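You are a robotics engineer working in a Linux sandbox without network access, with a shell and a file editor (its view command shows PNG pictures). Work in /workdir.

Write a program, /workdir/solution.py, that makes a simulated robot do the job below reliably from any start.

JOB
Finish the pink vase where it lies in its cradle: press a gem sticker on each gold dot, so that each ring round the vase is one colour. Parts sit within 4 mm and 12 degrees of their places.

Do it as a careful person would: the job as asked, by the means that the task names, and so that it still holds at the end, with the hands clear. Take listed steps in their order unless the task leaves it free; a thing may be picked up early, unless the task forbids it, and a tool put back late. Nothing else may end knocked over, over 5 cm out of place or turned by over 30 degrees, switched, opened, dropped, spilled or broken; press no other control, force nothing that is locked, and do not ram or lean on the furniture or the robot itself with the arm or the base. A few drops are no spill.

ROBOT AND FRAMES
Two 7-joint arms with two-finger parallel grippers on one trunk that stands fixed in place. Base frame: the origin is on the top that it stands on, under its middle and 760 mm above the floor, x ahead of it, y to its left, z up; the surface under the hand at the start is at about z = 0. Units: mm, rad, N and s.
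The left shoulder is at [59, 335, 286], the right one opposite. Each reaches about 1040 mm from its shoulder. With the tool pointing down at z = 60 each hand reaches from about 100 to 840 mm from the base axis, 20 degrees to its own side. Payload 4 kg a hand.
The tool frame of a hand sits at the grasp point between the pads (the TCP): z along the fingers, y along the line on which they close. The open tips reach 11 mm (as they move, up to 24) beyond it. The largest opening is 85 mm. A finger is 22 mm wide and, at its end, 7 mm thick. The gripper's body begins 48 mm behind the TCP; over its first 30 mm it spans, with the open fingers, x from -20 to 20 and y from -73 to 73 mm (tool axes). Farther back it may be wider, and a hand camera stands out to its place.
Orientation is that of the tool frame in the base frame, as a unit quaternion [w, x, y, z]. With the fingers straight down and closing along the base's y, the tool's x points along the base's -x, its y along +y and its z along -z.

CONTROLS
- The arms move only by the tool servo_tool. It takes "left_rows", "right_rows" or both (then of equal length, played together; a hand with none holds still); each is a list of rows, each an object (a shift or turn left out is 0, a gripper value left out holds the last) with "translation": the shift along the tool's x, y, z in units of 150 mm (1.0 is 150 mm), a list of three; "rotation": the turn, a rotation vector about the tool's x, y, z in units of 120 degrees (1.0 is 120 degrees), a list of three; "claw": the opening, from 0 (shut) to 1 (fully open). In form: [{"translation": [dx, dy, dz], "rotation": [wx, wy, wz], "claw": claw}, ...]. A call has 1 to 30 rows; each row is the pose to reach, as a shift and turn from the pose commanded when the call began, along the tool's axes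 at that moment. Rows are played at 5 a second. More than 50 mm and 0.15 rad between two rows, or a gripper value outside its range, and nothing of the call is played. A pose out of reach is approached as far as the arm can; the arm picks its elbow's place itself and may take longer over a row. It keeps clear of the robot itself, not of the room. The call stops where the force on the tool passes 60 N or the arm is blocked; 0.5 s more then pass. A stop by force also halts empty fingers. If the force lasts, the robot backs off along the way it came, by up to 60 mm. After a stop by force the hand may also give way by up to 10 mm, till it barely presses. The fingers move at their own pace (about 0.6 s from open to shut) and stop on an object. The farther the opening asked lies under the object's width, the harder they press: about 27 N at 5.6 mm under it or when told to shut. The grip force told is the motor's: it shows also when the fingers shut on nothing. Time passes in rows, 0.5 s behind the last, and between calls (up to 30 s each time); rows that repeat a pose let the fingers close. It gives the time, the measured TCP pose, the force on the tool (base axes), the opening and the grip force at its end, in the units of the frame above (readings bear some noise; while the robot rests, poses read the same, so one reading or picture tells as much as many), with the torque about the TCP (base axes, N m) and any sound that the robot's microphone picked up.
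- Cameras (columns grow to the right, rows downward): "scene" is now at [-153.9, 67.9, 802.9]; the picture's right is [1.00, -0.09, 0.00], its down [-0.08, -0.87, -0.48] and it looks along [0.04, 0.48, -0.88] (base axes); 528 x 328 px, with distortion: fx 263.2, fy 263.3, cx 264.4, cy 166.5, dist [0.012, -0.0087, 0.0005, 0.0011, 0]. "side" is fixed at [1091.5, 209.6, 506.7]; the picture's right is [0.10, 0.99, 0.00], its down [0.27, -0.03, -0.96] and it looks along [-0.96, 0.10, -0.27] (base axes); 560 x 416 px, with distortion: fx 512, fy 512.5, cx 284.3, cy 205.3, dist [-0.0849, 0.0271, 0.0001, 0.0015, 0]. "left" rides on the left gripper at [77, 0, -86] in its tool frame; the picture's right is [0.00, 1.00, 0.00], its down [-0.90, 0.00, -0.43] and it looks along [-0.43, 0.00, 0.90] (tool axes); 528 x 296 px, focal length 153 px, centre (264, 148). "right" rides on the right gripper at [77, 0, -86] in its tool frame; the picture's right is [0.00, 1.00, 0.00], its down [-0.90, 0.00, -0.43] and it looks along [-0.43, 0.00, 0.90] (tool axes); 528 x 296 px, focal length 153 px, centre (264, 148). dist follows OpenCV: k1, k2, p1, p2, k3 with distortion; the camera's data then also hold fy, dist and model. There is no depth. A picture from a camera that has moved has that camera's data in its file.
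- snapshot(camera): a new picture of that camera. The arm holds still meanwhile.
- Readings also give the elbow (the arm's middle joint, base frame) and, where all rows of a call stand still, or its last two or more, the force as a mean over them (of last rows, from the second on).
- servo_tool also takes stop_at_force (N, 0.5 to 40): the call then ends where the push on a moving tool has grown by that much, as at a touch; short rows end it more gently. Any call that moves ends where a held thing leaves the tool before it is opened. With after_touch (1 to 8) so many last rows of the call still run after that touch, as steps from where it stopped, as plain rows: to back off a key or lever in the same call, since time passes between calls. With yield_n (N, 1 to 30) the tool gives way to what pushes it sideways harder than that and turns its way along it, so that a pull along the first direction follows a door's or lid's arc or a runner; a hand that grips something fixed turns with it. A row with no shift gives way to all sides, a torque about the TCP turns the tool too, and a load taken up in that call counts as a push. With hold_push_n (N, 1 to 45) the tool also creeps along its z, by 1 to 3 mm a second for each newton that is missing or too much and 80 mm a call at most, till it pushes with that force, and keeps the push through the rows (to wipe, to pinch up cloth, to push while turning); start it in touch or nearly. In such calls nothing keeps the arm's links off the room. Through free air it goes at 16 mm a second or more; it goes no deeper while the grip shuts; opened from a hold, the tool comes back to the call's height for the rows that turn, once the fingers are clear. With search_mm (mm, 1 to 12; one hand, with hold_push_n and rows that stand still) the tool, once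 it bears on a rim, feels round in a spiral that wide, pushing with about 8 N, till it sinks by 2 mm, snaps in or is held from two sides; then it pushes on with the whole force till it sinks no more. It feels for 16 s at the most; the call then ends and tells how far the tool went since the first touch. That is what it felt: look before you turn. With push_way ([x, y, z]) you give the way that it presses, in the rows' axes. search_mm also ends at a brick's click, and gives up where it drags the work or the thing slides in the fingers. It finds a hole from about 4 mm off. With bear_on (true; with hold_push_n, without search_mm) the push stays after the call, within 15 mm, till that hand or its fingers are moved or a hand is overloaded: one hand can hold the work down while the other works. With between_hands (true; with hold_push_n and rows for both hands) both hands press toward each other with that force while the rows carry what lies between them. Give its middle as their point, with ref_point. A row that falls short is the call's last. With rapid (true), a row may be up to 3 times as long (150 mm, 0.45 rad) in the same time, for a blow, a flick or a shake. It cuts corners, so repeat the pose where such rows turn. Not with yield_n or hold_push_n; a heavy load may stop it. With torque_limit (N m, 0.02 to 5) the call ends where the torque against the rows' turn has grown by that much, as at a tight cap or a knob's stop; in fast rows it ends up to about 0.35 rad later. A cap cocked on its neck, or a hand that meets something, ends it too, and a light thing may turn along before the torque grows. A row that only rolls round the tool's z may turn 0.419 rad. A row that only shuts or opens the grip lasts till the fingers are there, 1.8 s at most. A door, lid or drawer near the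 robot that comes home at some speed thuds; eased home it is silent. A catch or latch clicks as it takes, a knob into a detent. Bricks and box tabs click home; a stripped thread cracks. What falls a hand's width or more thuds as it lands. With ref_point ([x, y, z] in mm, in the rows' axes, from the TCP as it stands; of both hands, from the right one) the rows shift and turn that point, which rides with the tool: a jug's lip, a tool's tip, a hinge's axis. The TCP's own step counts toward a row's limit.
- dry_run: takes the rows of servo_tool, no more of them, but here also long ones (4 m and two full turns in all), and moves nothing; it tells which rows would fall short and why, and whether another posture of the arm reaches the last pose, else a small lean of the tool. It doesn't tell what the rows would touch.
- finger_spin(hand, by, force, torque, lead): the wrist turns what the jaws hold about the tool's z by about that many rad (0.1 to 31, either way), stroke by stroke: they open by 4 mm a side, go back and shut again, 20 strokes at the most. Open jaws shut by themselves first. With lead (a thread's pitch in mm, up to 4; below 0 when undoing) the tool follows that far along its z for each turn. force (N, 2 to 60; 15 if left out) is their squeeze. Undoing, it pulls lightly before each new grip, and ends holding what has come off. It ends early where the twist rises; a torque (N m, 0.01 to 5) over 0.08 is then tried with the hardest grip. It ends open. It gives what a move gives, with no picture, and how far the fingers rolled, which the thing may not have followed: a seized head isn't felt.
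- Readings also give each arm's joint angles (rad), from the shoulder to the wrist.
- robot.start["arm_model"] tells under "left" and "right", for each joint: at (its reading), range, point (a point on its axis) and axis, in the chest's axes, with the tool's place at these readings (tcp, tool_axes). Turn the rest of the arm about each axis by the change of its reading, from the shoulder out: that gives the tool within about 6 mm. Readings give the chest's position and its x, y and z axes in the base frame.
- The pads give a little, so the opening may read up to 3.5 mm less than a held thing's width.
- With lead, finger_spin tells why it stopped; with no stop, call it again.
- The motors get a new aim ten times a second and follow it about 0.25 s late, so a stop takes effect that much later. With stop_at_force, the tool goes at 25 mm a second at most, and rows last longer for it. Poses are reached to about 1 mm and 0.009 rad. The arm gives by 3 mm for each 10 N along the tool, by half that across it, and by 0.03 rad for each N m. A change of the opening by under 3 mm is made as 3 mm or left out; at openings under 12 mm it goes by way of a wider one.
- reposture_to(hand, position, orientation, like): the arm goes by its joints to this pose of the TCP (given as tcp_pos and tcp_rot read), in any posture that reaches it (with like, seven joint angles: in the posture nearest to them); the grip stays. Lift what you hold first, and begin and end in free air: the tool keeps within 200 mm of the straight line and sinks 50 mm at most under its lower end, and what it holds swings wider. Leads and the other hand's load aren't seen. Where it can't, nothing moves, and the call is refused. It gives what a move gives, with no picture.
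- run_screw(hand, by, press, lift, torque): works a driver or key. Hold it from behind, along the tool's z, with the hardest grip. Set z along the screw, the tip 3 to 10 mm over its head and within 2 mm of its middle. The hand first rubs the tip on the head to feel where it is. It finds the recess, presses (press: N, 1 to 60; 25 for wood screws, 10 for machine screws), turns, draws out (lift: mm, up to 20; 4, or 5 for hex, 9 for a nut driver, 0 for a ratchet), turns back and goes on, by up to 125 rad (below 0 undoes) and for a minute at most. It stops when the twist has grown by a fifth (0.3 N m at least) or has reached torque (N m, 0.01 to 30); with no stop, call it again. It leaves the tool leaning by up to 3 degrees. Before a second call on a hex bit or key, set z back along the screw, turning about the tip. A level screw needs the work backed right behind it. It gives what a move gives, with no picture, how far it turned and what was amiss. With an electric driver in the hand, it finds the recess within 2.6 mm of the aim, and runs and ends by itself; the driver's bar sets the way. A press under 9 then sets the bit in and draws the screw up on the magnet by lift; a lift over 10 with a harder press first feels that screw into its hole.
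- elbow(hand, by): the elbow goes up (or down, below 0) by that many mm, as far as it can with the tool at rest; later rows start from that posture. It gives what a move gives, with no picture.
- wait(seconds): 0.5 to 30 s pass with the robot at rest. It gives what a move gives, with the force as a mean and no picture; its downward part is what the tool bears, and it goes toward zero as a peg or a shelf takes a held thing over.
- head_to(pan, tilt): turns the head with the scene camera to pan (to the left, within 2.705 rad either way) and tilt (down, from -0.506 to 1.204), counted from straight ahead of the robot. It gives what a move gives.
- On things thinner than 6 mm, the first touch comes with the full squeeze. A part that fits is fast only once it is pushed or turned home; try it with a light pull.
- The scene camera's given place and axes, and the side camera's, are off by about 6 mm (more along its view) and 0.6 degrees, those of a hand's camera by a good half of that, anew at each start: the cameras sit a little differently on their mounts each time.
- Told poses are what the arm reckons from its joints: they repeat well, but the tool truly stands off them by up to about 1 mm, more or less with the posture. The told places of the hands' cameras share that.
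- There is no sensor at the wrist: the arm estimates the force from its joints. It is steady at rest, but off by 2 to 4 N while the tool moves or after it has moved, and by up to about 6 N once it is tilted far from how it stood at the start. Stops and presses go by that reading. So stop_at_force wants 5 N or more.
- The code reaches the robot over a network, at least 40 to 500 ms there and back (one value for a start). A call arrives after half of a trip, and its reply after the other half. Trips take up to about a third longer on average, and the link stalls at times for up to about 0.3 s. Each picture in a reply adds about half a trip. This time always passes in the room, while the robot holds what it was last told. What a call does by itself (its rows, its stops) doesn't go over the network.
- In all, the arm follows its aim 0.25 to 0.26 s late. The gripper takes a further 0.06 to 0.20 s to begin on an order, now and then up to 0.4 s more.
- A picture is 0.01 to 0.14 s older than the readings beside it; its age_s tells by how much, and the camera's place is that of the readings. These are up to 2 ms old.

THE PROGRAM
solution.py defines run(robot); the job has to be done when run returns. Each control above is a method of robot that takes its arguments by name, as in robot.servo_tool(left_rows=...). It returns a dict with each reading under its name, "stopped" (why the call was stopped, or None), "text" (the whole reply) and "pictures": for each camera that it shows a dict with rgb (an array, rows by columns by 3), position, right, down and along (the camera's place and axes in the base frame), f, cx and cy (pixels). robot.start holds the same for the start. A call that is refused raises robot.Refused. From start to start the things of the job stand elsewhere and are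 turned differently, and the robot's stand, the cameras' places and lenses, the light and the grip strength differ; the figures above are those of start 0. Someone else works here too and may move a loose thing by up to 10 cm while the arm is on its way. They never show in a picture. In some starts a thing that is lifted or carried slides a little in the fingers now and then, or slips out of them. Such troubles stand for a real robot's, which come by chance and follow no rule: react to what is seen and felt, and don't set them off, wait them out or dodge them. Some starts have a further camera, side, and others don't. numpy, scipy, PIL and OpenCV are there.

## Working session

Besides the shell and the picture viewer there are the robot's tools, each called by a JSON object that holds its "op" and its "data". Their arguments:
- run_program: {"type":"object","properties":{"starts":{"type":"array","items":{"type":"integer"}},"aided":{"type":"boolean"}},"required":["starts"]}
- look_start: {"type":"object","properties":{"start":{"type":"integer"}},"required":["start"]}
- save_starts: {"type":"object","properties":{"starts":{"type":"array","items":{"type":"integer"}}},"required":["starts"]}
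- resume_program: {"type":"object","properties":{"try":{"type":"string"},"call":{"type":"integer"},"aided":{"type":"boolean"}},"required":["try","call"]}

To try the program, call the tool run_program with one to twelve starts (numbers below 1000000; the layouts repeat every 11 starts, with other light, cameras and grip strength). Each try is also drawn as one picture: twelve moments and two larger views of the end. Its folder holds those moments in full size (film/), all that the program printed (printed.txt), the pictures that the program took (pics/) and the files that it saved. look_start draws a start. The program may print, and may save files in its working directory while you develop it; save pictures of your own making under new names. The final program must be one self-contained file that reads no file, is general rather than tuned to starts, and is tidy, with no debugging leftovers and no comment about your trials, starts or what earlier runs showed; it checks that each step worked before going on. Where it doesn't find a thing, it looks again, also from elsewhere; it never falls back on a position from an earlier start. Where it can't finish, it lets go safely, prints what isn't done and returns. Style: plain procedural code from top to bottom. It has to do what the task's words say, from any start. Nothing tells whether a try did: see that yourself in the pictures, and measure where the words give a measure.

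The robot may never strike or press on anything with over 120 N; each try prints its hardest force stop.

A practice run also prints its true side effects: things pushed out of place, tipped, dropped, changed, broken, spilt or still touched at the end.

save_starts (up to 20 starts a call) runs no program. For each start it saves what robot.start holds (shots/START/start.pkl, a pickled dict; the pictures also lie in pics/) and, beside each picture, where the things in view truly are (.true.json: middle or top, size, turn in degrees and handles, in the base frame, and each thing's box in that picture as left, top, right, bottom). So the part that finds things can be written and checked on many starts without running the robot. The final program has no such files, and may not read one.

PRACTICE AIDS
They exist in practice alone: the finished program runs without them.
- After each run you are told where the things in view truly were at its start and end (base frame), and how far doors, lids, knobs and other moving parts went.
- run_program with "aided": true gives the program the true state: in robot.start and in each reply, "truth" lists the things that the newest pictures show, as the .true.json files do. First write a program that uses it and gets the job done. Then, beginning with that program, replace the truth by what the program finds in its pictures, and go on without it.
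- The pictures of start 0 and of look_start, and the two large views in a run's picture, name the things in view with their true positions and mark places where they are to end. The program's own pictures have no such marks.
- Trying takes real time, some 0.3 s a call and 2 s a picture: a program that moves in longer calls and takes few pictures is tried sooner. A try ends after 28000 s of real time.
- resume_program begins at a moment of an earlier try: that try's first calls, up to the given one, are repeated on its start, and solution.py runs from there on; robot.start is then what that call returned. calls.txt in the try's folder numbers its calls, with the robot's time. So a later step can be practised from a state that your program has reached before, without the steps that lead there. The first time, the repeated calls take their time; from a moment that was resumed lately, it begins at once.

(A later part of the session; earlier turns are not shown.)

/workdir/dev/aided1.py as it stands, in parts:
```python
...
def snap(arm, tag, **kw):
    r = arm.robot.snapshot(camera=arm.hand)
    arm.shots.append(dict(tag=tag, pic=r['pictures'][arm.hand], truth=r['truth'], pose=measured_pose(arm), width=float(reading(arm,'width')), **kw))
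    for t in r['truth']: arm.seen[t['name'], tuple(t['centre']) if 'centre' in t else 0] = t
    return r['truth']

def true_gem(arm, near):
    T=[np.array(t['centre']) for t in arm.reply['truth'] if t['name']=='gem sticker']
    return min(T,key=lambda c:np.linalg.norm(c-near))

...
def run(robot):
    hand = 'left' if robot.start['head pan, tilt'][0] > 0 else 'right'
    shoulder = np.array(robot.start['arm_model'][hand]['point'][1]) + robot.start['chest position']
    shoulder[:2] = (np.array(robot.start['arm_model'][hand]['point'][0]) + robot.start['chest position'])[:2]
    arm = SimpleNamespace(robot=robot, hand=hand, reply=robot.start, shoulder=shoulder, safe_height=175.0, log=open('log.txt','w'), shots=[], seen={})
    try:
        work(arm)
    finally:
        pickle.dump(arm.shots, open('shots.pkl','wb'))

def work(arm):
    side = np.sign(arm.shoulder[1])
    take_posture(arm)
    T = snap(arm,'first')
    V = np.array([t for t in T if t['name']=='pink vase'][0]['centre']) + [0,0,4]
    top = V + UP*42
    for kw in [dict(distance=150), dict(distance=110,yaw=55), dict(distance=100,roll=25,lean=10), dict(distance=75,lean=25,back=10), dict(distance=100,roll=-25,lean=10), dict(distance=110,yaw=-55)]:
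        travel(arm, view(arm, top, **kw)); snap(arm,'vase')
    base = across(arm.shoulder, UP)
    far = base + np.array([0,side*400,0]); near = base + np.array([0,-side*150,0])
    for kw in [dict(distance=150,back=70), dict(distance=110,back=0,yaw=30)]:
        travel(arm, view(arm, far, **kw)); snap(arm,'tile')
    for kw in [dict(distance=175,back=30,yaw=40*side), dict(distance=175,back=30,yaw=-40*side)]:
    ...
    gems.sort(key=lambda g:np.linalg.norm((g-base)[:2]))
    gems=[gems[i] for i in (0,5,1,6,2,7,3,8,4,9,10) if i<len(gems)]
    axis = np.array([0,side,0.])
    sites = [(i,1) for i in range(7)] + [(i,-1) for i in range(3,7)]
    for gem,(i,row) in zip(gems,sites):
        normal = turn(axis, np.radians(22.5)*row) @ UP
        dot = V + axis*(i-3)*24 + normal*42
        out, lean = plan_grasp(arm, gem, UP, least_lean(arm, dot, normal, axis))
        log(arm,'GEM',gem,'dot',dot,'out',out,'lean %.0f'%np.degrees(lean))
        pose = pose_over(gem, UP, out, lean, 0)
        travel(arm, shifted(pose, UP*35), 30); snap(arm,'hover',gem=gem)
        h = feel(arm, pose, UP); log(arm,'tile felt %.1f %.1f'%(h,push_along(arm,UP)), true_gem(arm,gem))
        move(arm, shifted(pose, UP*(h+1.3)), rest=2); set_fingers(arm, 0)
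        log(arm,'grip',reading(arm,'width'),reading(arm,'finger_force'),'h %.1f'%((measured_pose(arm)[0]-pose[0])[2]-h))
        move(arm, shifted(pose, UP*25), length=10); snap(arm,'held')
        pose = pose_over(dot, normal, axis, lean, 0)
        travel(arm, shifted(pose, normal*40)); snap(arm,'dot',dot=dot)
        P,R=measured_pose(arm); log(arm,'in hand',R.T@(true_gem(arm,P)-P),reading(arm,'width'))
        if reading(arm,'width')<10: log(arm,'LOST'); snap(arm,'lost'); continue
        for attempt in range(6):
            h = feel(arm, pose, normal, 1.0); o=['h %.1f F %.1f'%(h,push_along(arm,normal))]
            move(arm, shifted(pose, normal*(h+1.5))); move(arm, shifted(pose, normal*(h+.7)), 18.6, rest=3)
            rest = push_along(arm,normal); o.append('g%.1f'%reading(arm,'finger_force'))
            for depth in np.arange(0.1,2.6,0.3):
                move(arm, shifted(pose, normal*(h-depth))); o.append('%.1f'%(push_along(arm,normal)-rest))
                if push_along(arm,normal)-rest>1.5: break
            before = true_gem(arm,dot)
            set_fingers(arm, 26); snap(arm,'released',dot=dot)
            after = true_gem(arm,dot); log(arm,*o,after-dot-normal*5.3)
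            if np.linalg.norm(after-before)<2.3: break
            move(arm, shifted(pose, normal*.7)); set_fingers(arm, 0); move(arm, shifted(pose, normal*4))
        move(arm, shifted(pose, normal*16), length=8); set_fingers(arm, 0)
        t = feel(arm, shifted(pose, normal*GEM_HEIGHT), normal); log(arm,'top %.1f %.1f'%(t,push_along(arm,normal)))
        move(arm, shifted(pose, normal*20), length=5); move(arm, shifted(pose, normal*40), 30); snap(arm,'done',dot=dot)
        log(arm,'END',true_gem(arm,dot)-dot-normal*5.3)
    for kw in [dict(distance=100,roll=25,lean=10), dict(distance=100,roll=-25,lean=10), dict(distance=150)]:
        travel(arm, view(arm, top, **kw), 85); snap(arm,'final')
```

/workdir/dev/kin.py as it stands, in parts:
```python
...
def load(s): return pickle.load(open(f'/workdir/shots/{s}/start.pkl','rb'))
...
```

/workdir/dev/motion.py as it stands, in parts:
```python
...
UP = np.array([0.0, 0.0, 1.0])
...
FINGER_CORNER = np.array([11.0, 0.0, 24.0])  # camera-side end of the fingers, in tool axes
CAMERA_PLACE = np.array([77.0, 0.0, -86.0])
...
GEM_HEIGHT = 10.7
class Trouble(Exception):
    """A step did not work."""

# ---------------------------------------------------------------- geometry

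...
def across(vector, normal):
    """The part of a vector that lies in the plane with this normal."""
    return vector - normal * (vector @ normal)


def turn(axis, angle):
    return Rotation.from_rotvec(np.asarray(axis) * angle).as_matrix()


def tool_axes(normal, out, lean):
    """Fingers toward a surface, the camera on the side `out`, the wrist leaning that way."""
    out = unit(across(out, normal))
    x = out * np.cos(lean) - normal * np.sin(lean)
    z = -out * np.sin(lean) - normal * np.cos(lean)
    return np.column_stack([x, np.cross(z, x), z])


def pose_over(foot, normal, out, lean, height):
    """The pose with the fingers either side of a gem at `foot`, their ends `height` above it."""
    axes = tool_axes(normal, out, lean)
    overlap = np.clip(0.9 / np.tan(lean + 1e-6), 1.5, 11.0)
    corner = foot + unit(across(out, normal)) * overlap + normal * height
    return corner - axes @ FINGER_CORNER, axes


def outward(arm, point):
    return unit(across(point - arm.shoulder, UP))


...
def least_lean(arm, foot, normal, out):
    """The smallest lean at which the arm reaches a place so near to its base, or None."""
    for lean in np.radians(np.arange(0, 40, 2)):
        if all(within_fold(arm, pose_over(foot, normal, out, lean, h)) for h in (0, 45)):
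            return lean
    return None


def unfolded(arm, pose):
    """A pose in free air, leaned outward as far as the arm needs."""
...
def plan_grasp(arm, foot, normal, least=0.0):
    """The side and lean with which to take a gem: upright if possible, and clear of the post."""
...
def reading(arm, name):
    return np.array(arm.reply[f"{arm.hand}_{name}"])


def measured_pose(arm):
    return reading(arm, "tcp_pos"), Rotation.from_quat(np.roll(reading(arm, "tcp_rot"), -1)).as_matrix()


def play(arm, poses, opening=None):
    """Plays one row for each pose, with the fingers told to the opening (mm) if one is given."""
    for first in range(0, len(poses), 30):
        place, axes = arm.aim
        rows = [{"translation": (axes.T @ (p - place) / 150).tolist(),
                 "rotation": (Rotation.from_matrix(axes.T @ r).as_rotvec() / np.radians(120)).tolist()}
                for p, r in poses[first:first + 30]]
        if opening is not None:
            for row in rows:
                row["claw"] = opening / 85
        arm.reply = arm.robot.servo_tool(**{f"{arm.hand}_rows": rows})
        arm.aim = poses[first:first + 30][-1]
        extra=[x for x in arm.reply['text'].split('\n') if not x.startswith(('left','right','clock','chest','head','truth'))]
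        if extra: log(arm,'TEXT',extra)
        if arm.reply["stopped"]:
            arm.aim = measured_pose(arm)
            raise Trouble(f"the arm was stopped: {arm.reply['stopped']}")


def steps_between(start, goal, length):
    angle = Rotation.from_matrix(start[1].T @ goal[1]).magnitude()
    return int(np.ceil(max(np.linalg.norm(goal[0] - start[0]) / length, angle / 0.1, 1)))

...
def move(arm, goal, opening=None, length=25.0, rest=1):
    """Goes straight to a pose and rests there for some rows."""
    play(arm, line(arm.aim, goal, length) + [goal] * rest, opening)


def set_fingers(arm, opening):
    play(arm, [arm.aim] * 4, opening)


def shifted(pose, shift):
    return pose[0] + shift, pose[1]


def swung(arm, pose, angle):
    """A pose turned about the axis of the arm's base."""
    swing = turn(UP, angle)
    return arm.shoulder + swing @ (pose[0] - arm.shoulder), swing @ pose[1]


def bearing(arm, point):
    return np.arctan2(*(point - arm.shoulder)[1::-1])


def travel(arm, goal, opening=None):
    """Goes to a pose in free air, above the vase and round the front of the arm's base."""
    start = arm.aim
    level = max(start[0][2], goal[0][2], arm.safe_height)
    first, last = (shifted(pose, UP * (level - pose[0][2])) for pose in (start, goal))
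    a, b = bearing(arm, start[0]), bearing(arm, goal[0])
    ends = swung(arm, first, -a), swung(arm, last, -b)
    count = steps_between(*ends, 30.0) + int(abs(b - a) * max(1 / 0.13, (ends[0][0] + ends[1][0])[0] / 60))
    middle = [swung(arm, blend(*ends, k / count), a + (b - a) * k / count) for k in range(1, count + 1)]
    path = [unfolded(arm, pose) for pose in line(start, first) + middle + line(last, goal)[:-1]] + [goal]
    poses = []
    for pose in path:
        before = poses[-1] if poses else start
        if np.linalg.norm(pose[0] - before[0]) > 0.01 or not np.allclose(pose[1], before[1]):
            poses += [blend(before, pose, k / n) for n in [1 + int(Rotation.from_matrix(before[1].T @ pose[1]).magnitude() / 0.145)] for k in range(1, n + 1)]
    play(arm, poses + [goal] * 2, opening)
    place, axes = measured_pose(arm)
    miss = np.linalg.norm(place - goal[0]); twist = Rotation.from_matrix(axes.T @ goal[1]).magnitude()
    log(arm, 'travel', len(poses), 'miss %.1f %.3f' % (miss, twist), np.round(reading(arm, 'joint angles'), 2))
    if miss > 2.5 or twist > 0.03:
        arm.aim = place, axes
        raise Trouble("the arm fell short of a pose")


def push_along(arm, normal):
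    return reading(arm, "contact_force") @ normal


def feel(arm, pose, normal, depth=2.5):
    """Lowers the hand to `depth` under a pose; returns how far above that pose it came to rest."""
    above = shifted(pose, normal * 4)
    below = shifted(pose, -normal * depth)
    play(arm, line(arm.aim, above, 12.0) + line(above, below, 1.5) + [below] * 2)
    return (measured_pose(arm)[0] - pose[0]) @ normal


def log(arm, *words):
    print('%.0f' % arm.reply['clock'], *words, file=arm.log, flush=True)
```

View /workdir/dev/z.png

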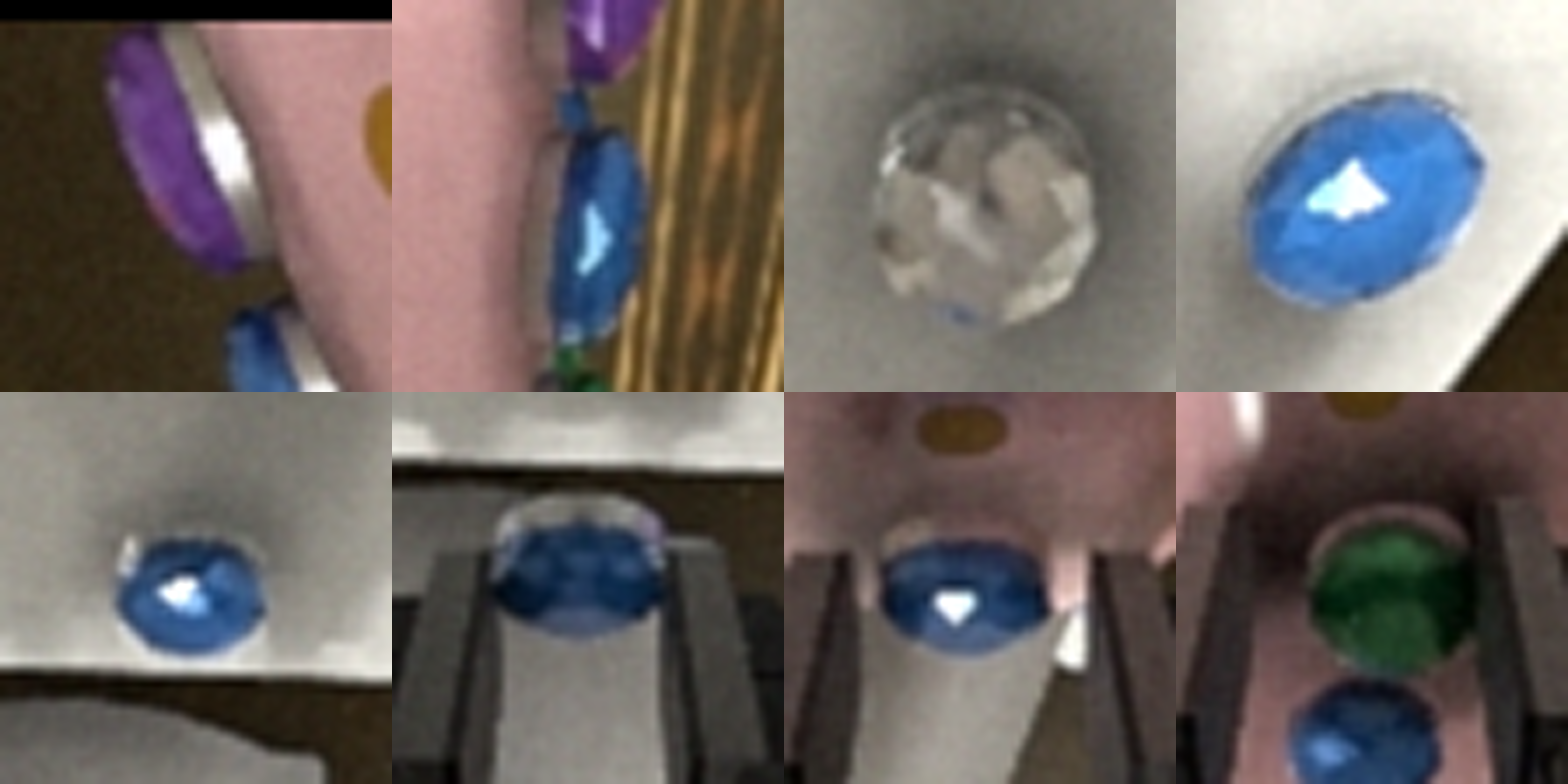

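```bash
cd /workdir; python3 - <<'E'
s=open('dev/motion.py').read()
s=s.replace("""        extra=[x for x in arm.reply['text'].split('\\n') if not x.startswith(('left','right','clock','chest','head','truth'))]
        if extra: log(arm,'TEXT',extra)
        if arm.reply["stopped"]:
            arm.aim = measured_pose(arm)
            raise Trouble(f"the arm was stopped: {arm.reply['stopped']}")
""","""        extra=[x for x in arm.reply['text'].split('\\n') if not x.startswith(('left_','right_','clock','chest','head','truth','left joints','right joints'))]
        if extra: log(arm,'TEXT',extra)
        if arm.reply["stopped"]:
            arm.aim = measured_pose(arm)
            raise Trouble(f"the arm was stopped: {arm.reply['stopped']}")
        if "out of reach" in arm.reply["text"]:
            arm.aim = measured_pose(arm)
            raise Short("the arm fell short of a pose")
""")
s=s.replace('''# ---------------------------------------------------------------- geometry''','''class Short(Trouble):
    """The arm did not reach a pose."""


# ---------------------------------------------------------------- geometry''')
s=s.replace('''def travel(arm, goal, opening=None):
    """Goes to a pose in free air, above the vase and round the front of the arm's base."""
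''','''def raise_elbow(arm):
    before = np.round(reading(arm, 'joint angles'), 2)
    arm.reply = arm.robot.elbow(hand=arm.hand, by=300)
    log(arm, 'ELBOW', before, np.round(reading(arm, 'joint angles'), 2), 'off %.1f' % np.linalg.norm(measured_pose(arm)[0] - arm.aim[0]), [x for x in arm.reply['text'].split('\\n') if not x.startswith(('left_','right_','clock','chest','head','truth','left joints','right joints'))])


def travel(arm, goal, opening=None):
    try:
        travel_once(arm, goal, opening)
    except Short:
        log(arm, 'SHORT')
        raise_elbow(arm)
        travel_once(arm, goal, opening)
    if abs(reading(arm, 'joint angles')[2]) > 0.9:
        raise_elbow(arm)


def travel_once(arm, goal, opening=None):
    """Goes to a pose in free air, above the vase and round the front of the arm's base."""
''')
open('dev/motion.py','w').write(s)
E
cat > dev/aided2.py <<'E'
import sys; sys.path.insert(0,'/workdir/dev')
from motion import *
np.set_printoptions(precision=1,suppress=True,linewidth=200)

def snap(arm, tag, camera=None, **kw):
    camera = camera or arm.hand
    r = arm.robot.snapshot(camera=camera)
    arm.shots.append(dict(tag=tag, pic=r['pictures'][camera], truth=r['truth'], pose=measured_pose(arm), width=float(reading(arm,'width')), **kw))
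    for t in r['truth']: arm.seen[t['name'], tuple(t['centre']) if 'centre' in t else 0] = t
    arm.reply['truth']=r['truth']
    return r['truth']

def true_gem(arm, near, full=False):
    T=[t for t in arm.reply['truth'] if t['name']=='gem sticker']
    if not T: return np.zeros(3) if not full else None
    t=min(T,key=lambda t:np.linalg.norm(np.array(t['centre'])-near))
    return t if full else np.array(t['centre'])

def take_posture(arm):
    side = np.sign(arm.shoulder[1])
    out = turn(UP, side*1.1) @ np.array([1.,0,0])
    goal = across(arm.shoulder, UP) + out*320 + UP*330, tool_axes(UP, out, 0)
    arm.reply = arm.robot.reposture_to(hand=arm.hand, position=goal[0].tolist(), orientation=np.roll(Rotation.from_matrix(goal[1]).as_quat(),1).tolist(), like=[-1.1,0.1,0,1.7,0,1.35,0])
    arm.aim = goal
    log(arm,'posture',reading(arm,'joint angles'))

def view(arm, point, distance, yaw=0, roll=0, lean=0, back=0):
    out = outward(arm, point)
    normal = turn(out, np.radians(roll)) @ UP
    return unfolded(arm, (point + normal*distance - out*back, tool_axes(normal, turn(UP, np.radians(yaw)) @ out, np.radians(lean))))

def make(robot, hand, logf):
    shoulder = np.array(robot.start['arm_model'][hand]['point'][1]) + robot.start['chest position']
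    shoulder[:2] = (np.array(robot.start['arm_model'][hand]['point'][0]) + robot.start['chest position'])[:2]
    arm = SimpleNamespace(robot=robot, hand=hand, reply=robot.start, shoulder=shoulder, safe_height=165.0, log=logf, shots=[], seen={})
    arm.aim = measured_pose(arm)
    return arm

def run(robot):
    hand = 'left' if robot.start['head pan, tilt'][0] > 0 else 'right'
    logf=open('log.txt','w')
    other = make(robot, 'right' if hand=='left' else 'left', logf)
    p = shifted(other.aim, UP*max(0,380-other.aim[0][2]))
    move(other, p); move(other, swung(other, p, -bearing(other,p[0])))
    log(other,'parked',measured_pose(other)[0])
    arm = make(robot, hand, logf)
    arm.shots.append(dict(tag='start', pic=robot.start['pictures']['scene'], truth=robot.start['truth']))
    try:
        work(arm)
    except Exception as e:
        log(arm,'ABORT',repr(e)); print('ABORT',repr(e))
    finally:
        pickle.dump(arm.shots, open('shots.pkl','wb'))

def work(arm):
    side = np.sign(arm.shoulder[1])
    take_posture(arm)
    T = snap(arm,'first')
    V = np.array([t for t in T if t['name']=='pink vase'][0]['centre']) + [0,0,4]
    top = V + UP*42
    for kw in [dict(distance=150), dict(distance=110,yaw=55), dict(distance=100,roll=30,lean=5,back=15), dict(distance=75,lean=15,back=-10), dict(distance=100,roll=-30,lean=5,back=15), dict(distance=110,yaw=-55)]:
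        travel(arm, view(arm, top, **kw)); snap(arm,'vase')
    base = across(arm.shoulder, UP)
    far = base + np.array([0,side*410,0]); near = base + np.array([0,-side*150,0])
    for kw in [dict(distance=165,back=60), dict(distance=120,back=0,yaw=40), dict(distance=120,back=0,yaw=-40)]:
        travel(arm, view(arm, far, **kw)); snap(arm,'tile')
    for kw in [dict(distance=150,back=20,yaw=50*side), dict(distance=165,back=45,yaw=0), dict(distance=150,back=20,yaw=-50*side)]:
        p=view(arm, near, **kw); log(arm,'view',p[0],p[0]+p[1]@CAMERA_PLACE)
        travel(arm, p); snap(arm,'tile')
    gems = []
    for (n,c),t in arm.seen.items():
        if n=='gem sticker' and all(np.linalg.norm(np.array(c)-UP*5-g)>5 for g in gems): gems.append(np.array(c)-UP*5)
    log(arm,'gems',len(gems))
    gems.sort(key=lambda g:np.linalg.norm((g-base)[:2]))
    gems=[gems[i] for i in (0,5,1,6,2,7,3,8,4,9,10) if i<len(gems)]
    axis = np.array([0,side,0.])
    sites = [(i,1) for i in range(7)] + [(i,-1) for i in range(3,7)]
    for k,(gem,(i,row)) in enumerate(zip(gems,sites)):
        normal = turn(axis, np.radians(22.5)*row) @ UP
        dot = V + axis*(i-3)*24 + normal*42
        try:
            one(arm,k,gem,dot,normal,axis)
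        except Trouble as e:
            P=measured_pose(arm)[0]
            log(arm,'TROUBLE',e,P); print('TROUBLE',k,e,P)
            snap(arm,'lost'); log(arm,true_gem(arm,P,True))
            move(arm, unfolded(arm,shifted(arm.aim,UP*60))); snap(arm,'lost'); log(arm,true_gem(arm,P,True))
    for kw in [dict(distance=100,roll=25,lean=10), dict(distance=100,roll=-25,lean=10), dict(distance=150)]:
        travel(arm, view(arm, top, **kw), 85); snap(arm,'final')

def one(arm,k,gem,dot,normal,axis):
    out, lean = plan_grasp(arm, gem, UP, max(np.radians(20),least_lean(arm, dot, normal, axis)))
    log(arm,'GEM',k,gem,'dot',dot,'out',out,'lean %.0f'%np.degrees(lean))
    pose = pose_over(gem, UP, out, lean, 0)
    travel(arm, shifted(pose, UP*35), 30); snap(arm,'hover',gem=gem)
    if np.linalg.norm(true_gem(arm,gem)-gem-UP*5)>3:
        log(arm,'MOVED',true_gem(arm,gem,True)); print('MOVED',k,gem,true_gem(arm,gem)); raise Trouble('moved')
    h = feel(arm, pose, UP); log(arm,'tile felt %.1f %.1f'%(h,push_along(arm,UP)), true_gem(arm,gem))
    move(arm, shifted(pose, UP*(h+1.3)), rest=2); set_fingers(arm, 0)
    log(arm,'grip',reading(arm,'width'),reading(arm,'finger_force'),'h %.1f'%((measured_pose(arm)[0]-pose[0])[2]-h))
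    P,R=measured_pose(arm); first=R.T@(true_gem(arm,P)-P)
    move(arm, shifted(pose, UP*25), length=10)
    P,R=measured_pose(arm); log(arm,'lifted',R.T@(true_gem(arm,P)-P)-first)
    pose = pose_over(dot, normal, axis, lean, 0)
    travel(arm, shifted(pose, normal*35)); snap(arm,'dot',dot=dot,normal=normal)
    P,R=measured_pose(arm); g=true_gem(arm,P); log(arm,'in hand',R.T@(g-P)-first,reading(arm,'width'),true_gem(arm,P,True))
    if reading(arm,'width')<10: raise Trouble('lost')
    off=(g-dot)@axis
    if abs(off)>1.6: pose=shifted(pose,-axis*off); log(arm,'SLID',off); print('SLID',k,off)
    move(arm, shifted(pose, normal*7), length=12, rest=2); snap(arm,'low',dot=dot,normal=normal)
    light = k%2==0
    for attempt in range(6):
        h = feel(arm, pose, normal, 1.0); o=['light' if light else 'hard', 'h %.1f F %.1f'%(h,push_along(arm,normal))]
        move(arm, shifted(pose, normal*(h+1.5))); move(arm, shifted(pose, normal*(h+.7)), 18.6 if light else None, rest=3)
        rest = push_along(arm,normal); o.append('g%.1f'%reading(arm,'finger_force'))
        for depth in np.arange(0.1,2.6,0.3):
            move(arm, shifted(pose, normal*(h-depth))); o.append('%.1f'%(push_along(arm,normal)-rest))
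            if push_along(arm,normal)-rest>1.5: break
        before = true_gem(arm,dot)
        set_fingers(arm, 26); snap(arm,'released',dot=dot,normal=normal)
        after = true_gem(arm,dot); log(arm,'STICK',np.linalg.norm(after-before)<2.3,*o,after-dot-normal*5.3)
        if np.linalg.norm(after-before)<2.3: break
        move(arm, shifted(pose, normal*.7)); set_fingers(arm, 0); move(arm, shifted(pose, normal*4))
    move(arm, shifted(pose, normal*16), length=8); set_fingers(arm, 0)
    top = tool_axes(normal, axis, lean); top = dot + axis*6.5 + normal*GEM_HEIGHT - top@FINGER_CORNER, top
    t = feel(arm, top, normal); log(arm,'top %.1f %.1f'%(t,push_along(arm,normal)))
    move(arm, shifted(top, normal*9), length=5); move(arm, shifted(pose, normal*35), 30); snap(arm,'done',dot=dot,normal=normal)
    log(arm,'END',true_gem(arm,dot)-dot-normal*5.3)
E
cat > solution.py <<'E'
import sys; sys.path.insert(0,'/workdir/dev')
from aided2 import run
E
```

```text
(no output)
```

{"op": "run_program", "data": {"starts": [2,3,4,5,6,7], "aided": true}}

```text
start 2: the program ran to its end; ended at 597 s after 369 calls; force stops 0; side effects: tall vase tipped; tall vase was pushed out of place; picture: runs/022_start2/film.png
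truly, at the start (base frame, mm): gem sticker middle [-9.0, 710.0, 14.0], turned -88.0 degrees; gem sticker middle [79.0, 197.0, 14.0], turned -85.0 degrees; gem sticker middle [-11.0, 760.0, 14.0], turned -88.0 degrees; gem sticker middle [83.0, 147.0, 14.0], turned -85.0 degrees; gem sticker middle [85.0, 714.0, 14.0], turned -88.0 degrees; gem sticker middle [125.0, 201.0, 14.0], turned -85.0 degrees; gem sticker middle [83.0, 763.0, 14.0], turned -88.0 degrees; gem sticker middle [32.0, 193.0, 14.0], turned -85.0 degrees; gem sticker middle [36.0, 144.0, 14.0], turned -85.0 degrees; gem sticker middle [36.0, 762.0, 14.0], turned -88.0 degrees; gem sticker middle [38.0, 712.0, 14.0], turned -88.0 degrees; table tripod middle [264.0, 84.0, 67.0], turned 8.0 degrees; tripod leg middle [336.0, 94.0, 26.0], turned to -0.0 degrees (shut 0.0, open 62.0); gem dish middle [455.0, 700.0, 12.0], turned -90.0 degrees; tripod leg middle [237.0, 18.0, 26.0], turned to -0.0 degrees (shut 0.0, open 62.0); tall vase middle [394.0, 297.0, 113.0], turned -90.0 degrees
truly, at the end (base frame, mm): gem sticker middle [104.0, 553.0, 108.0], turned -98.0 degrees; gem sticker middle [103.0, 433.0, 108.0], turned 76.0 degrees; gem sticker middle [67.0, 577.0, 108.0], turned -103.0 degrees; gem sticker middle [247.0, 575.0, 5.0], turned -164.0 degrees; gem sticker middle [199.0, 526.0, 5.0], turned -78.0 degrees; gem sticker middle [104.0, 529.0, 107.0], turned 75.0 degrees; gem sticker middle [67.0, 553.0, 108.0], turned -85.0 degrees; gem sticker middle [378.0, 486.0, 6.0], turned 113.0 degrees; gem sticker middle [67.0, 531.0, 108.0], turned 48.0 degrees; gem sticker middle [67.0, 505.0, 108.0], turned -91.0 degrees; gem sticker middle [103.0, 457.0, 108.0], turned -92.0 degrees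; pink vase middle [85.0, 505.0, 60.0], turned -90.0 degrees; marbled cradle middle [85.0, 505.0, 22.0], turned -90.0 degrees; sticker tile middle [38.0, 737.0, 5.0], turned -88.0 degrees; polishing cloth middle [278.0, 683.0, 1.0], its own corners [[171.0, 780.0, 1.0], [179.0, 582.0, 1.0], [378.0, 590.0, 1.0], [370.0, 787.0, 1.0]], 100% lying open; medium vase middle [429.0, 388.0, 96.0], turned -90.0 degrees
truly, parts that move: tripod leg turns from 0 (shut) to 62 (open) degrees: -0 at the start, -0 to -0 on the way, -0 at the end; tripod leg turns from 0 (shut) to 62 (open) degrees: -0 at the start, -0 to -0 on the way, -0 at the end; tripod leg turns from 0 (shut) to 62 (open) degrees: -0 at the start, -0 to -0 on the way, -0 at the end; outlet switch turns from -12 (shut) to 12 (open) degrees: 12 at the start, 12 to 12 on the way, 12 at the end; tripod leg turns from 0 (shut) to 62 (open) degrees: -0 at the start, -0 to -0 on the way, -0 at the end; tripod leg turns from 0 (shut) to 62 (open) degrees: -0 at the start, -0 to -0 on the way, -0 at the end; tripod leg turns from 0 (shut) to 62 (open) degrees: -0 at the start, -0 to -0 on the way, -0 at the end; tripod leg turns from 0 (shut) to 62 (open) degrees: -0 at the start, -0 to -0 on the way, -0 at the end
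TROUBLE 6 the arm was stopped: stopped in row 2 (left hand): the held thing left the tool; the commanded pose is now the measured one [111.  578.4 126.1]

start 3: the program ran to its end; ended at 521 s after 337 calls; force stops 0; side effects: tall vase tipped; short vase tipped; short vase was pushed out of place; tall vase was pushed out of place; picture: runs/022_start3/film.png
truly, at the start (base frame, mm): gem sticker middle [33.0, 725.0, 14.0], turned -99.0 degrees; gem sticker middle [48.0, 189.0, 14.0], turned -53.0 degrees; gem sticker middle [41.0, 774.0, 14.0], turned -99.0 degrees; gem sticker middle [78.0, 149.0, 14.0], turned -53.0 degrees; gem sticker middle [126.0, 710.0, 14.0], turned -99.0 degrees; gem sticker middle [85.0, 217.0, 14.0], turned -53.0 degrees; gem sticker middle [134.0, 759.0, 14.0], turned -99.0 degrees; gem sticker middle [10.0, 160.0, 14.0], turned -53.0 degrees; gem sticker middle [40.0, 120.0, 14.0], turned -53.0 degrees; gem sticker middle [88.0, 767.0, 14.0], turned -99.0 degrees; gem sticker middle [80.0, 717.0, 14.0], turned -99.0 degrees; table tripod middle [264.0, 84.0, 67.0], turned 8.0 degrees; tripod leg middle [336.0, 94.0, 26.0], turned to -0.0 degrees (shut 0.0, open 62.0); tripod leg middle [237.0, 18.0, 26.0], turned to -0.0 degrees (shut 0.0, open 62.0); medium vase middle [429.0, 388.0, 96.0], turned -90.0 degrees; tripod leg middle [221.0, 141.0, 26.0], turned to -0.0 degrees (shut 0.0, open 62.0)
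truly, at the end (base frame, mm): gem sticker middle [103.0, 552.0, 108.0], turned -102.0 degrees; gem sticker middle [103.0, 481.0, 108.0], turned 85.0 degrees; gem sticker middle [66.0, 574.0, 108.0], turned -104.0 degrees; gem sticker middle [103.0, 577.0, 108.0], turned 92.0 degrees; gem sticker middle [103.0, 456.0, 108.0], turned -89.0 degrees; gem sticker middle [103.0, 433.0, 108.0], turned 109.0 degrees; gem sticker middle [66.0, 504.0, 108.0], turned -90.0 degrees; gem sticker middle [103.0, 528.0, 108.0], turned -164.0 degrees; gem sticker middle [41.0, 121.0, 14.0], turned -53.0 degrees; gem sticker middle [66.0, 552.0, 107.0], turned -101.0 degrees; gem sticker middle [103.0, 505.0, 108.0], turned -96.0 degrees; pink vase middle [85.0, 505.0, 60.0], turned -90.0 degrees; marbled cradle middle [85.0, 505.0, 22.0], turned -90.0 degrees; tall vase middle [211.0, 416.0, 42.0], turned 6.0 degrees; sticker tile middle [82.0, 742.0, 5.0], turned -99.0 degrees; polishing cloth middle [278.0, 683.0, 1.0], its own corners [[171.0, 780.0, 1.0], [179.0, 582.0, 1.0], [378.0, 590.0, 1.0], [370.0, 787.0, 1.0]], 100% lying open
truly, parts that move: tripod leg turns from 0 (shut) to 62 (open) degrees: -0 at the start, -0 to -0 on the way, -0 at the end; tripod leg turns from 0 (shut) to 62 (open) degrees: -0 at the start, -0 to -0 on the way, -0 at the end; tripod leg turns from 0 (shut) to 62 (open) degrees: -0 at the start, -0 to -0 on the way, -0 at the end; tripod leg turns from 0 (shut) to 62 (open) degrees: -0 at the start, -0 to -0 on the way, -0 at the end
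TROUBLE 8 a gem lies out of the hand's reach [ 45.4 505.3 158.5]

start 4: the program ran to its end; ended at 577 s after 375 calls; force stops 0; side effects: none; picture: runs/022_start4/film.png
truly, at the start (base frame, mm): gem sticker middle [148.0, -706.0, 14.0], turned 86.0 degrees; gem sticker middle [64.0, -212.0, 14.0], turned 96.0 degrees; gem sticker middle [144.0, -755.0, 14.0], turned 86.0 degrees; gem sticker middle [59.0, -163.0, 14.0], turned 96.0 degrees; gem sticker middle [54.0, -699.0, 14.0], turned 86.0 degrees; gem sticker middle [17.0, -217.0, 14.0], turned 96.0 degrees; gem sticker middle [50.0, -748.0, 14.0], turned 86.0 degrees; gem sticker middle [111.0, -207.0, 14.0], turned 96.0 degrees; gem sticker middle [106.0, -158.0, 14.0], turned 96.0 degrees; gem sticker middle [97.0, -752.0, 14.0], turned 86.0 degrees; gem sticker middle [101.0, -702.0, 14.0], turned 86.0 degrees
truly, at the end (base frame, mm): gem sticker middle [-4.0, -554.0, 107.0], turned 74.0 degrees; gem sticker middle [-4.0, -432.0, 107.0], turned -75.0 degrees; gem sticker middle [33.0, -578.0, 108.0], turned 76.0 degrees; gem sticker middle [-4.0, -577.0, 107.0], turned -48.0 degrees; gem sticker middle [-4.0, -456.0, 107.0], turned 87.0 degrees; gem sticker middle [-4.0, -481.0, 107.0], turned -117.0 degrees; gem sticker middle [33.0, -505.0, 108.0], turned 87.0 degrees; gem sticker middle [-4.0, -529.0, 107.0], turned -76.0 degrees; gem sticker middle [33.0, -530.0, 108.0], turned -76.0 degrees; gem sticker middle [33.0, -553.0, 108.0], turned 82.0 degrees; gem sticker middle [-4.0, -504.0, 107.0], turned 80.0 degrees; pink vase middle [15.0, -505.0, 60.0], turned 90.0 degrees; marbled cradle middle [15.0, -505.0, 22.0], turned 90.0 degrees; sticker tile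 middle [98.0, -727.0, 5.0], turned 86.0 degrees; polishing cloth middle [-177.0, -683.0, 1.0], its own corners [[-71.0, -780.0, 1.0], [-79.0, -583.0, 1.0], [-277.0, -590.0, 1.0], [-269.0, -787.0, 1.0]], 100% lying open; medium vase middle [-328.0, -388.0, 96.0], turned 90.0 degrees
truly, parts that move: tripod leg turns from 0 (shut) to 62 (open) degrees: -0 at the start, -0 to -0 on the way, -0 at the end; tripod leg turns from 0 (shut) to 62 (open) degrees: -0 at the start, -0 to -0 on the way, -0 at the end; tripod leg turns from 0 (shut) to 62 (open) degrees: -0 at the start, -0 to -0 on the way, -0 at the end; tripod leg turns from 0 (shut) to 62 (open) degrees: -0 at the start, -0 to -0 on the way, -0 at the end
SLID 5 -2.0

start 5: the program ran to its end; ended at 767 s after 373 calls; force stops 0; side effects: none; picture: runs/022_start5/film.png
truly, at the start (base frame, mm): gem sticker middle [147.0, -720.0, 14.0], turned 90.0 degrees; gem sticker middle [37.0, -212.0, 14.0], turned 69.0 degrees; gem sticker middle [147.0, -770.0, 14.0], turned 90.0 degrees; gem sticker middle [55.0, -166.0, 14.0], turned 69.0 degrees; gem sticker middle [53.0, -719.0, 14.0], turned 90.0 degrees; gem sticker middle [-7.0, -196.0, 14.0], turned 69.0 degrees; gem sticker middle [53.0, -769.0, 14.0], turned 90.0 degrees; gem sticker middle [81.0, -229.0, 14.0], turned 69.0 degrees; gem sticker middle [99.0, -182.0, 14.0], turned 69.0 degrees; gem sticker middle [100.0, -769.0, 14.0], turned 90.0 degrees; gem sticker middle [100.0, -719.0, 14.0], turned 90.0 degrees
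truly, at the end (base frame, mm): gem sticker middle [-4.0, -552.0, 108.0], turned 78.0 degrees; gem sticker middle [-4.0, -480.0, 107.0], turned -75.0 degrees; gem sticker middle [33.0, -575.0, 108.0], turned 76.0 degrees; gem sticker middle [33.0, -531.0, 108.0], turned -76.0 degrees; gem sticker middle [32.0, -706.0, 14.0], turned 131.0 degrees; gem sticker middle [-3.0, -531.0, 108.0], turned -153.0 degrees; gem sticker middle [33.0, -505.0, 108.0], turned 91.0 degrees; gem sticker middle [63.0, -711.0, 14.0], turned -138.0 degrees; gem sticker middle [-4.0, -577.0, 108.0], turned -104.0 degrees; gem sticker middle [33.0, -553.0, 108.0], turned 77.0 degrees; gem sticker middle [-4.0, -504.0, 107.0], turned 84.0 degrees; pink vase middle [15.0, -505.0, 60.0], turned 90.0 degrees; marbled cradle middle [15.0, -505.0, 22.0], turned 90.0 degrees; sticker tile middle [100.0, -744.0, 5.0], turned 90.0 degrees; polishing cloth middle [-178.0, -683.0, 1.0], its own corners [[-71.0, -780.0, 1.0], [-79.0, -583.0, 1.0], [-278.0, -590.0, 1.0], [-270.0, -787.0, 1.0]], 100% lying open; sticker tile middle [45.0, -189.0, 5.0], turned 69.0 degrees
truly, parts that move: tripod leg turns from 0 (shut) to 62 (open) degrees: -0 at the start, -0 to -0 on the way, -0 at the end; tripod leg turns from 0 (shut) to 62 (open) degrees: -0 at the start, -0 to -0 on the way, -0 at the end; tripod leg turns from 0 (shut) to 62 (open) degrees: -0 at the start, -0 to -0 on the way, -0 at the end; tripod leg turns from 0 (shut) to 62 (open) degrees: -0 at the start, -0 to -0 on the way, -0 at the end
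TROUBLE 1 lost [ -24.5 -457.4  159.5]

start 6: the program ran to its end; ended at 510 s after 332 calls; force stops 0; side effects: tall vase tipped; short vase tipped; short vase was pushed out of place; tall vase was pushed out of place; picture: runs/022_start6/film.png
truly, at the start (base frame, mm): gem sticker middle [20.0, 706.0, 14.0], turned -94.0 degrees; gem sticker middle [96.0, 220.0, 14.0], turned -102.0 degrees; gem sticker middle [23.0, 756.0, 14.0], turned -94.0 degrees; gem sticker middle [85.0, 171.0, 14.0], turned -102.0 degrees; gem sticker middle [113.0, 700.0, 14.0], turned -94.0 degrees; gem sticker middle [142.0, 210.0, 14.0], turned -102.0 degrees; gem sticker middle [117.0, 750.0, 14.0], turned -94.0 degrees; gem sticker middle [50.0, 230.0, 14.0], turned -102.0 degrees; gem sticker middle [39.0, 181.0, 14.0], turned -102.0 degrees; gem sticker middle [70.0, 753.0, 14.0], turned -94.0 degrees; gem sticker middle [66.0, 703.0, 14.0], turned -94.0 degrees; table tripod middle [264.0, 84.0, 67.0], turned 8.0 degrees; tripod leg middle [336.0, 94.0, 26.0], turned to -0.0 degrees (shut 0.0, open 62.0); tripod leg middle [237.0, 18.0, 26.0], turned to -0.0 degrees (shut 0.0, open 62.0); tripod leg middle [221.0, 141.0, 26.0], turned to -0.0 degrees (shut 0.0, open 62.0); tall vase middle [394.0, 297.0, 113.0], turned -90.0 degrees
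truly, at the end (base frame, mm): gem sticker middle [104.0, 554.0, 108.0], turned -104.0 degrees; gem sticker middle [103.0, 482.0, 108.0], turned 62.0 degrees; gem sticker middle [67.0, 577.0, 108.0], turned -98.0 degrees; gem sticker middle [67.0, 529.0, 108.0], turned 48.0 degrees; gem sticker middle [103.0, 505.0, 108.0], turned -86.0 degrees; gem sticker middle [103.0, 529.0, 108.0], turned 47.0 degrees; gem sticker middle [67.0, 553.0, 108.0], turned -86.0 degrees; gem sticker middle [103.0, 432.0, 108.0], turned 76.0 degrees; gem sticker middle [103.0, 577.0, 108.0], turned 47.0 degrees; gem sticker middle [67.0, 506.0, 108.0], turned -93.0 degrees; gem sticker middle [103.0, 457.0, 108.0], turned -93.0 degrees; pink vase middle [85.0, 505.0, 60.0], turned -90.0 degrees; marbled cradle middle [85.0, 505.0, 22.0], turned -90.0 degrees; sticker tile middle [69.0, 728.0, 5.0], turned -94.0 degrees; polishing cloth middle [278.0, 683.0, 1.0], its own corners [[171.0, 780.0, 1.0], [179.0, 582.0, 1.0], [378.0, 590.0, 1.0], [370.0, 787.0, 1.0]], 100% lying open; sticker tile middle [90.0, 195.0, 5.0], turned -102.0 degrees
truly, parts that move: tripod leg turns from 0 (shut) to 62 (open) degrees: -0 at the start, -0 to -0 on the way, -0 at the end; tripod leg turns from 0 (shut) to 62 (open) degrees: -0 at the start, -0 to -0 on the way, -0 at the end; tripod leg turns from 0 (shut) to 62 (open) degrees: -0 at the start, -0 to -0 on the way, -0 at the end; loaded glue stick slides from 0 (shut) to 95 (open) mm: 0 at the start, 0 to 0 on the way, 0 at the end

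start 7: the program ran to its end; ended at 720 s after 387 calls; force stops 0; side effects: tall vase tipped; short vase tipped; tall vase was pushed out of place; short vase was pushed out of place; picture: runs/022_start7/film.png
truly, at the start (base frame, mm): gem sticker middle [29.0, 708.0, 14.0], turned -96.0 degrees; gem sticker middle [46.0, 238.0, 14.0], turned -87.0 degrees; gem sticker middle [35.0, 757.0, 14.0], turned -96.0 degrees; gem sticker middle [48.0, 188.0, 14.0], turned -87.0 degrees; gem sticker middle [123.0, 697.0, 14.0], turned -96.0 degrees; gem sticker middle [93.0, 240.0, 14.0], turned -87.0 degrees; gem sticker middle [128.0, 747.0, 14.0], turned -96.0 degrees; gem sticker middle [-1.0, 235.0, 14.0], turned -87.0 degrees; gem sticker middle [1.0, 185.0, 14.0], turned -87.0 degrees; gem sticker middle [82.0, 752.0, 14.0], turned -96.0 degrees; gem sticker middle [76.0, 703.0, 14.0], turned -96.0 degrees; table tripod middle [264.0, 84.0, 67.0], turned 8.0 degrees; tripod leg middle [336.0, 94.0, 26.0], turned to -0.0 degrees (shut 0.0, open 62.0); medium vase middle [429.0, 388.0, 96.0], turned -90.0 degrees; tripod leg middle [237.0, 18.0, 26.0], turned to -0.0 degrees (shut 0.0, open 62.0); tall vase middle [394.0, 297.0, 113.0], turned -90.0 degrees
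truly, at the end (base frame, mm): gem sticker middle [103.0, 553.0, 108.0], turned -104.0 degrees; gem sticker middle [103.0, 435.0, 108.0], turned 75.0 degrees; gem sticker middle [66.0, 576.0, 107.0], turned -104.0 degrees; gem sticker middle [103.0, 579.0, 108.0], turned 52.0 degrees; gem sticker middle [103.0, 456.0, 108.0], turned -81.0 degrees; gem sticker middle [103.0, 481.0, 108.0], turned 76.0 degrees; gem sticker middle [66.0, 505.0, 108.0], turned -87.0 degrees; gem sticker middle [103.0, 528.0, 108.0], turned 132.0 degrees; gem sticker middle [66.0, 530.0, 108.0], turned 141.0 degrees; gem sticker middle [66.0, 553.0, 108.0], turned -94.0 degrees; gem sticker middle [103.0, 505.0, 108.0], turned -96.0 degrees; pink vase middle [85.0, 505.0, 60.0], turned -90.0 degrees; marbled cradle middle [85.0, 505.0, 22.0], turned -90.0 degrees; tall vase middle [303.0, 485.0, 43.0], turned 156.0 degrees; sticker tile middle [79.0, 727.0, 5.0], turned -97.0 degrees; polishing cloth middle [278.0, 683.0, 1.0], its own corners [[171.0, 780.0, 1.0], [179.0, 582.0, 1.0], [378.0, 590.0, 1.0], [370.0, 787.0, 1.0]], 100% lying open
truly, parts that move: tripod leg turns from 0 (shut) to 62 (open) degrees: -0 at the start, -0 to -0 on the way, -0 at the end; tripod leg turns from 0 (shut) to 62 (open) degrees: -0 at the start, -0 to -0 on the way, -0 at the end; loaded glue stick slides from 0 (shut) to 95 (open) mm: 0 at the start, 0 to 0 on the way, 0 at the end; tripod leg turns from 0 (shut) to 62 (open) degrees: -0 at the start, -0 to -0 on the way, -0 at the end; tripod leg turns from 0 (shut) to 62 (open) degrees: -0 at the start, -0 to -0 on the way, -0 at the end
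```

```bash
cd /workdir; python3 - <<'E'
import pickle
for s in (2,3,6,7):
    S=pickle.load(open(f'runs/022_start{s}/shots.pkl','rb'))
    last=None
    for i,x in enumerate(S[:20]):
        v=[(t['name'],t['centre']) for t in x['truth'] if t['name'] in('tall vase','short vase')]
        if v and v!=last: print(s,i,x['tag'],v); last=v
E
head -32 runs/022_start7/log.txt | cut -c1-250; grep -h -c ELBOW runs/022_start*/log.txt; grep -h SHORT runs/022_start*/log.txt; grep -h TEXT runs/022_start*/log.txt | cut -c1-300
```

```text
2 0 start [('tall vase', [394.0, 297.0, 113.0])]
2 15 dot [('tall vase', [389.0, 292.0, 113.0])]
3 15 dot [('tall vase', [389.0, 294.0, 113.0])]
6 0 start [('tall vase', [394.0, 297.0, 113.0])]
6 15 dot [('tall vase', [393.0, 294.0, 113.0])]
7 0 start [('tall vase', [394.0, 297.0, 113.0])]
7 15 dot [('tall vase', [392.0, 294.0, 113.0])]
6 parked [ 562.3 -330.2  379.4]
15 posture [-0.9  0.   0.2  1.8 -0.   1.4  0. ]
19 travel 11 miss 0.3 0.006 [-1.  -0.3  0.3  2.3  0.1  1.2 -0.2]
23 travel 12 miss 0.9 0.002 [-1.3 -0.2  0.1  2.4  0.   1.  -1. ]
27 travel 12 miss 0.4 0.002 [-0.8  0.2 -0.2  2.2  0.3  1.2 -1.1]
31 travel 10 miss 0.4 0.001 [-1.4  0.1  0.1  2.3 -0.   1.   0. ]
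35 travel 10 miss 0.1 0.005 [-1.9  0.2  0.4  2.3 -0.3  1.2  1.1]
40 travel 12 miss 0.7 0.003 [-1.5 -0.2 -0.1  2.4 -0.   1.   1. ]
44 travel 14 miss 0.5 0.004 [-1.6  0.3 -0.   2.  -0.   0.8  0. ]
48 travel 9 miss 0.4 0.006 [-1.5  0.5  0.1  1.9 -0.1  0.8 -0.6]
53 travel 18 miss 0.3 0.003 [-1.7  0.5 -0.2  1.9  0.1  0.8  0.6]
53 view [ 60.  200.2 150. ] [119.  133.1 223.1]
67 travel 53 miss 0.4 0.005 [ 0.5  0.1 -1.2  2.5  0.1  0.8 -1.1]
68 ELBOW [ 0.5  0.1 -1.2  2.5  0.1  0.8 -1.1] [ 0.5  0.1 -1.2  2.5  0.1  0.8 -1.1] off 0.5 ['left hand out of reach, approached as far as the arm can: row 1']
68 view [ 60.  225.2 165. ] [ 60.  127.4 226.4]
72 travel 10 miss 0.4 0.002 [ 0.2  0.1 -1.4  2.5  0.1  1.  -0. ]
73 ELBOW [ 0.2  0.1 -1.4  2.5  0.1  1.  -0. ] [ 0.2  0.1 -1.4  2.5  0.1  1.  -0. ] off 0.4 ['left hand out of reach, approached as far as the arm can: row 1']
73 view [ 60.  200.2 150. ] [  1.  133.1 223.1]
77 travel 10 miss 0.4 0.004 [ 0.3  0.3 -1.4  2.5  0.3  0.9  0.4]
80 ELBOW [ 0.3  0.3 -1.4  2.5  0.3  0.9  0.4] [ 1.   0.1 -0.6  2.5  0.   0.8  0.8] off 0.5 ['left hand out of reach, approached as far as the arm can: row 1']
80 gems 11
80 GEM 0 [ 46. 238.   9.] dot [101.1 433.  102.8] out [ 0.1 -1.   0. ] lean 32
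86 travel 18 miss 0.5 0.003 [ 1.2  0.6 -0.4  2.5  0.2  0.7 -0.4]
89 tile felt -0.5 7.4 [ 46. 238.  14.]
93 grip 20.1 22.9 h 0.9
94 lifted [-0.1  0.2 -0.7]
103 travel 32 miss 0.3 0.005 [-0.5  0.5  0.7  2.2 -0.2  1.2 -0.3]
103 in hand [ 0.1  0.1 -0.8] 20.1 {'name': 'gem sticker', 'centre': [116.0, 434.0, 140.0], 'size': [20.0, 20.0, 11.0], 'yaw': 87.0, 'tilt': 23, 'foot_top_z': [131.0, 149.0]}
115 STICK False light h 0.7 F 5.1 g1.1 1.5 [ 3.9  1.  -1.7]
130 STICK False light h 0.9 F 2.8 g1.6 0.0 2.1 [ 2.9  2.  -0.7]
148 STICK True light h 0.6 F 2.9 g1.6 1.2 1.0 1.0 2.2 [-0.1  2.   0.3]
155 top -0.2 6.5
3
3
13
7
3
3
313 TEXT ['heard: thud']
433 TEXT ['stopped in row 2 (left hand): the held thing left the tool; the commanded pose is now the measured one']
438 TEXT ['heard: thud']
```

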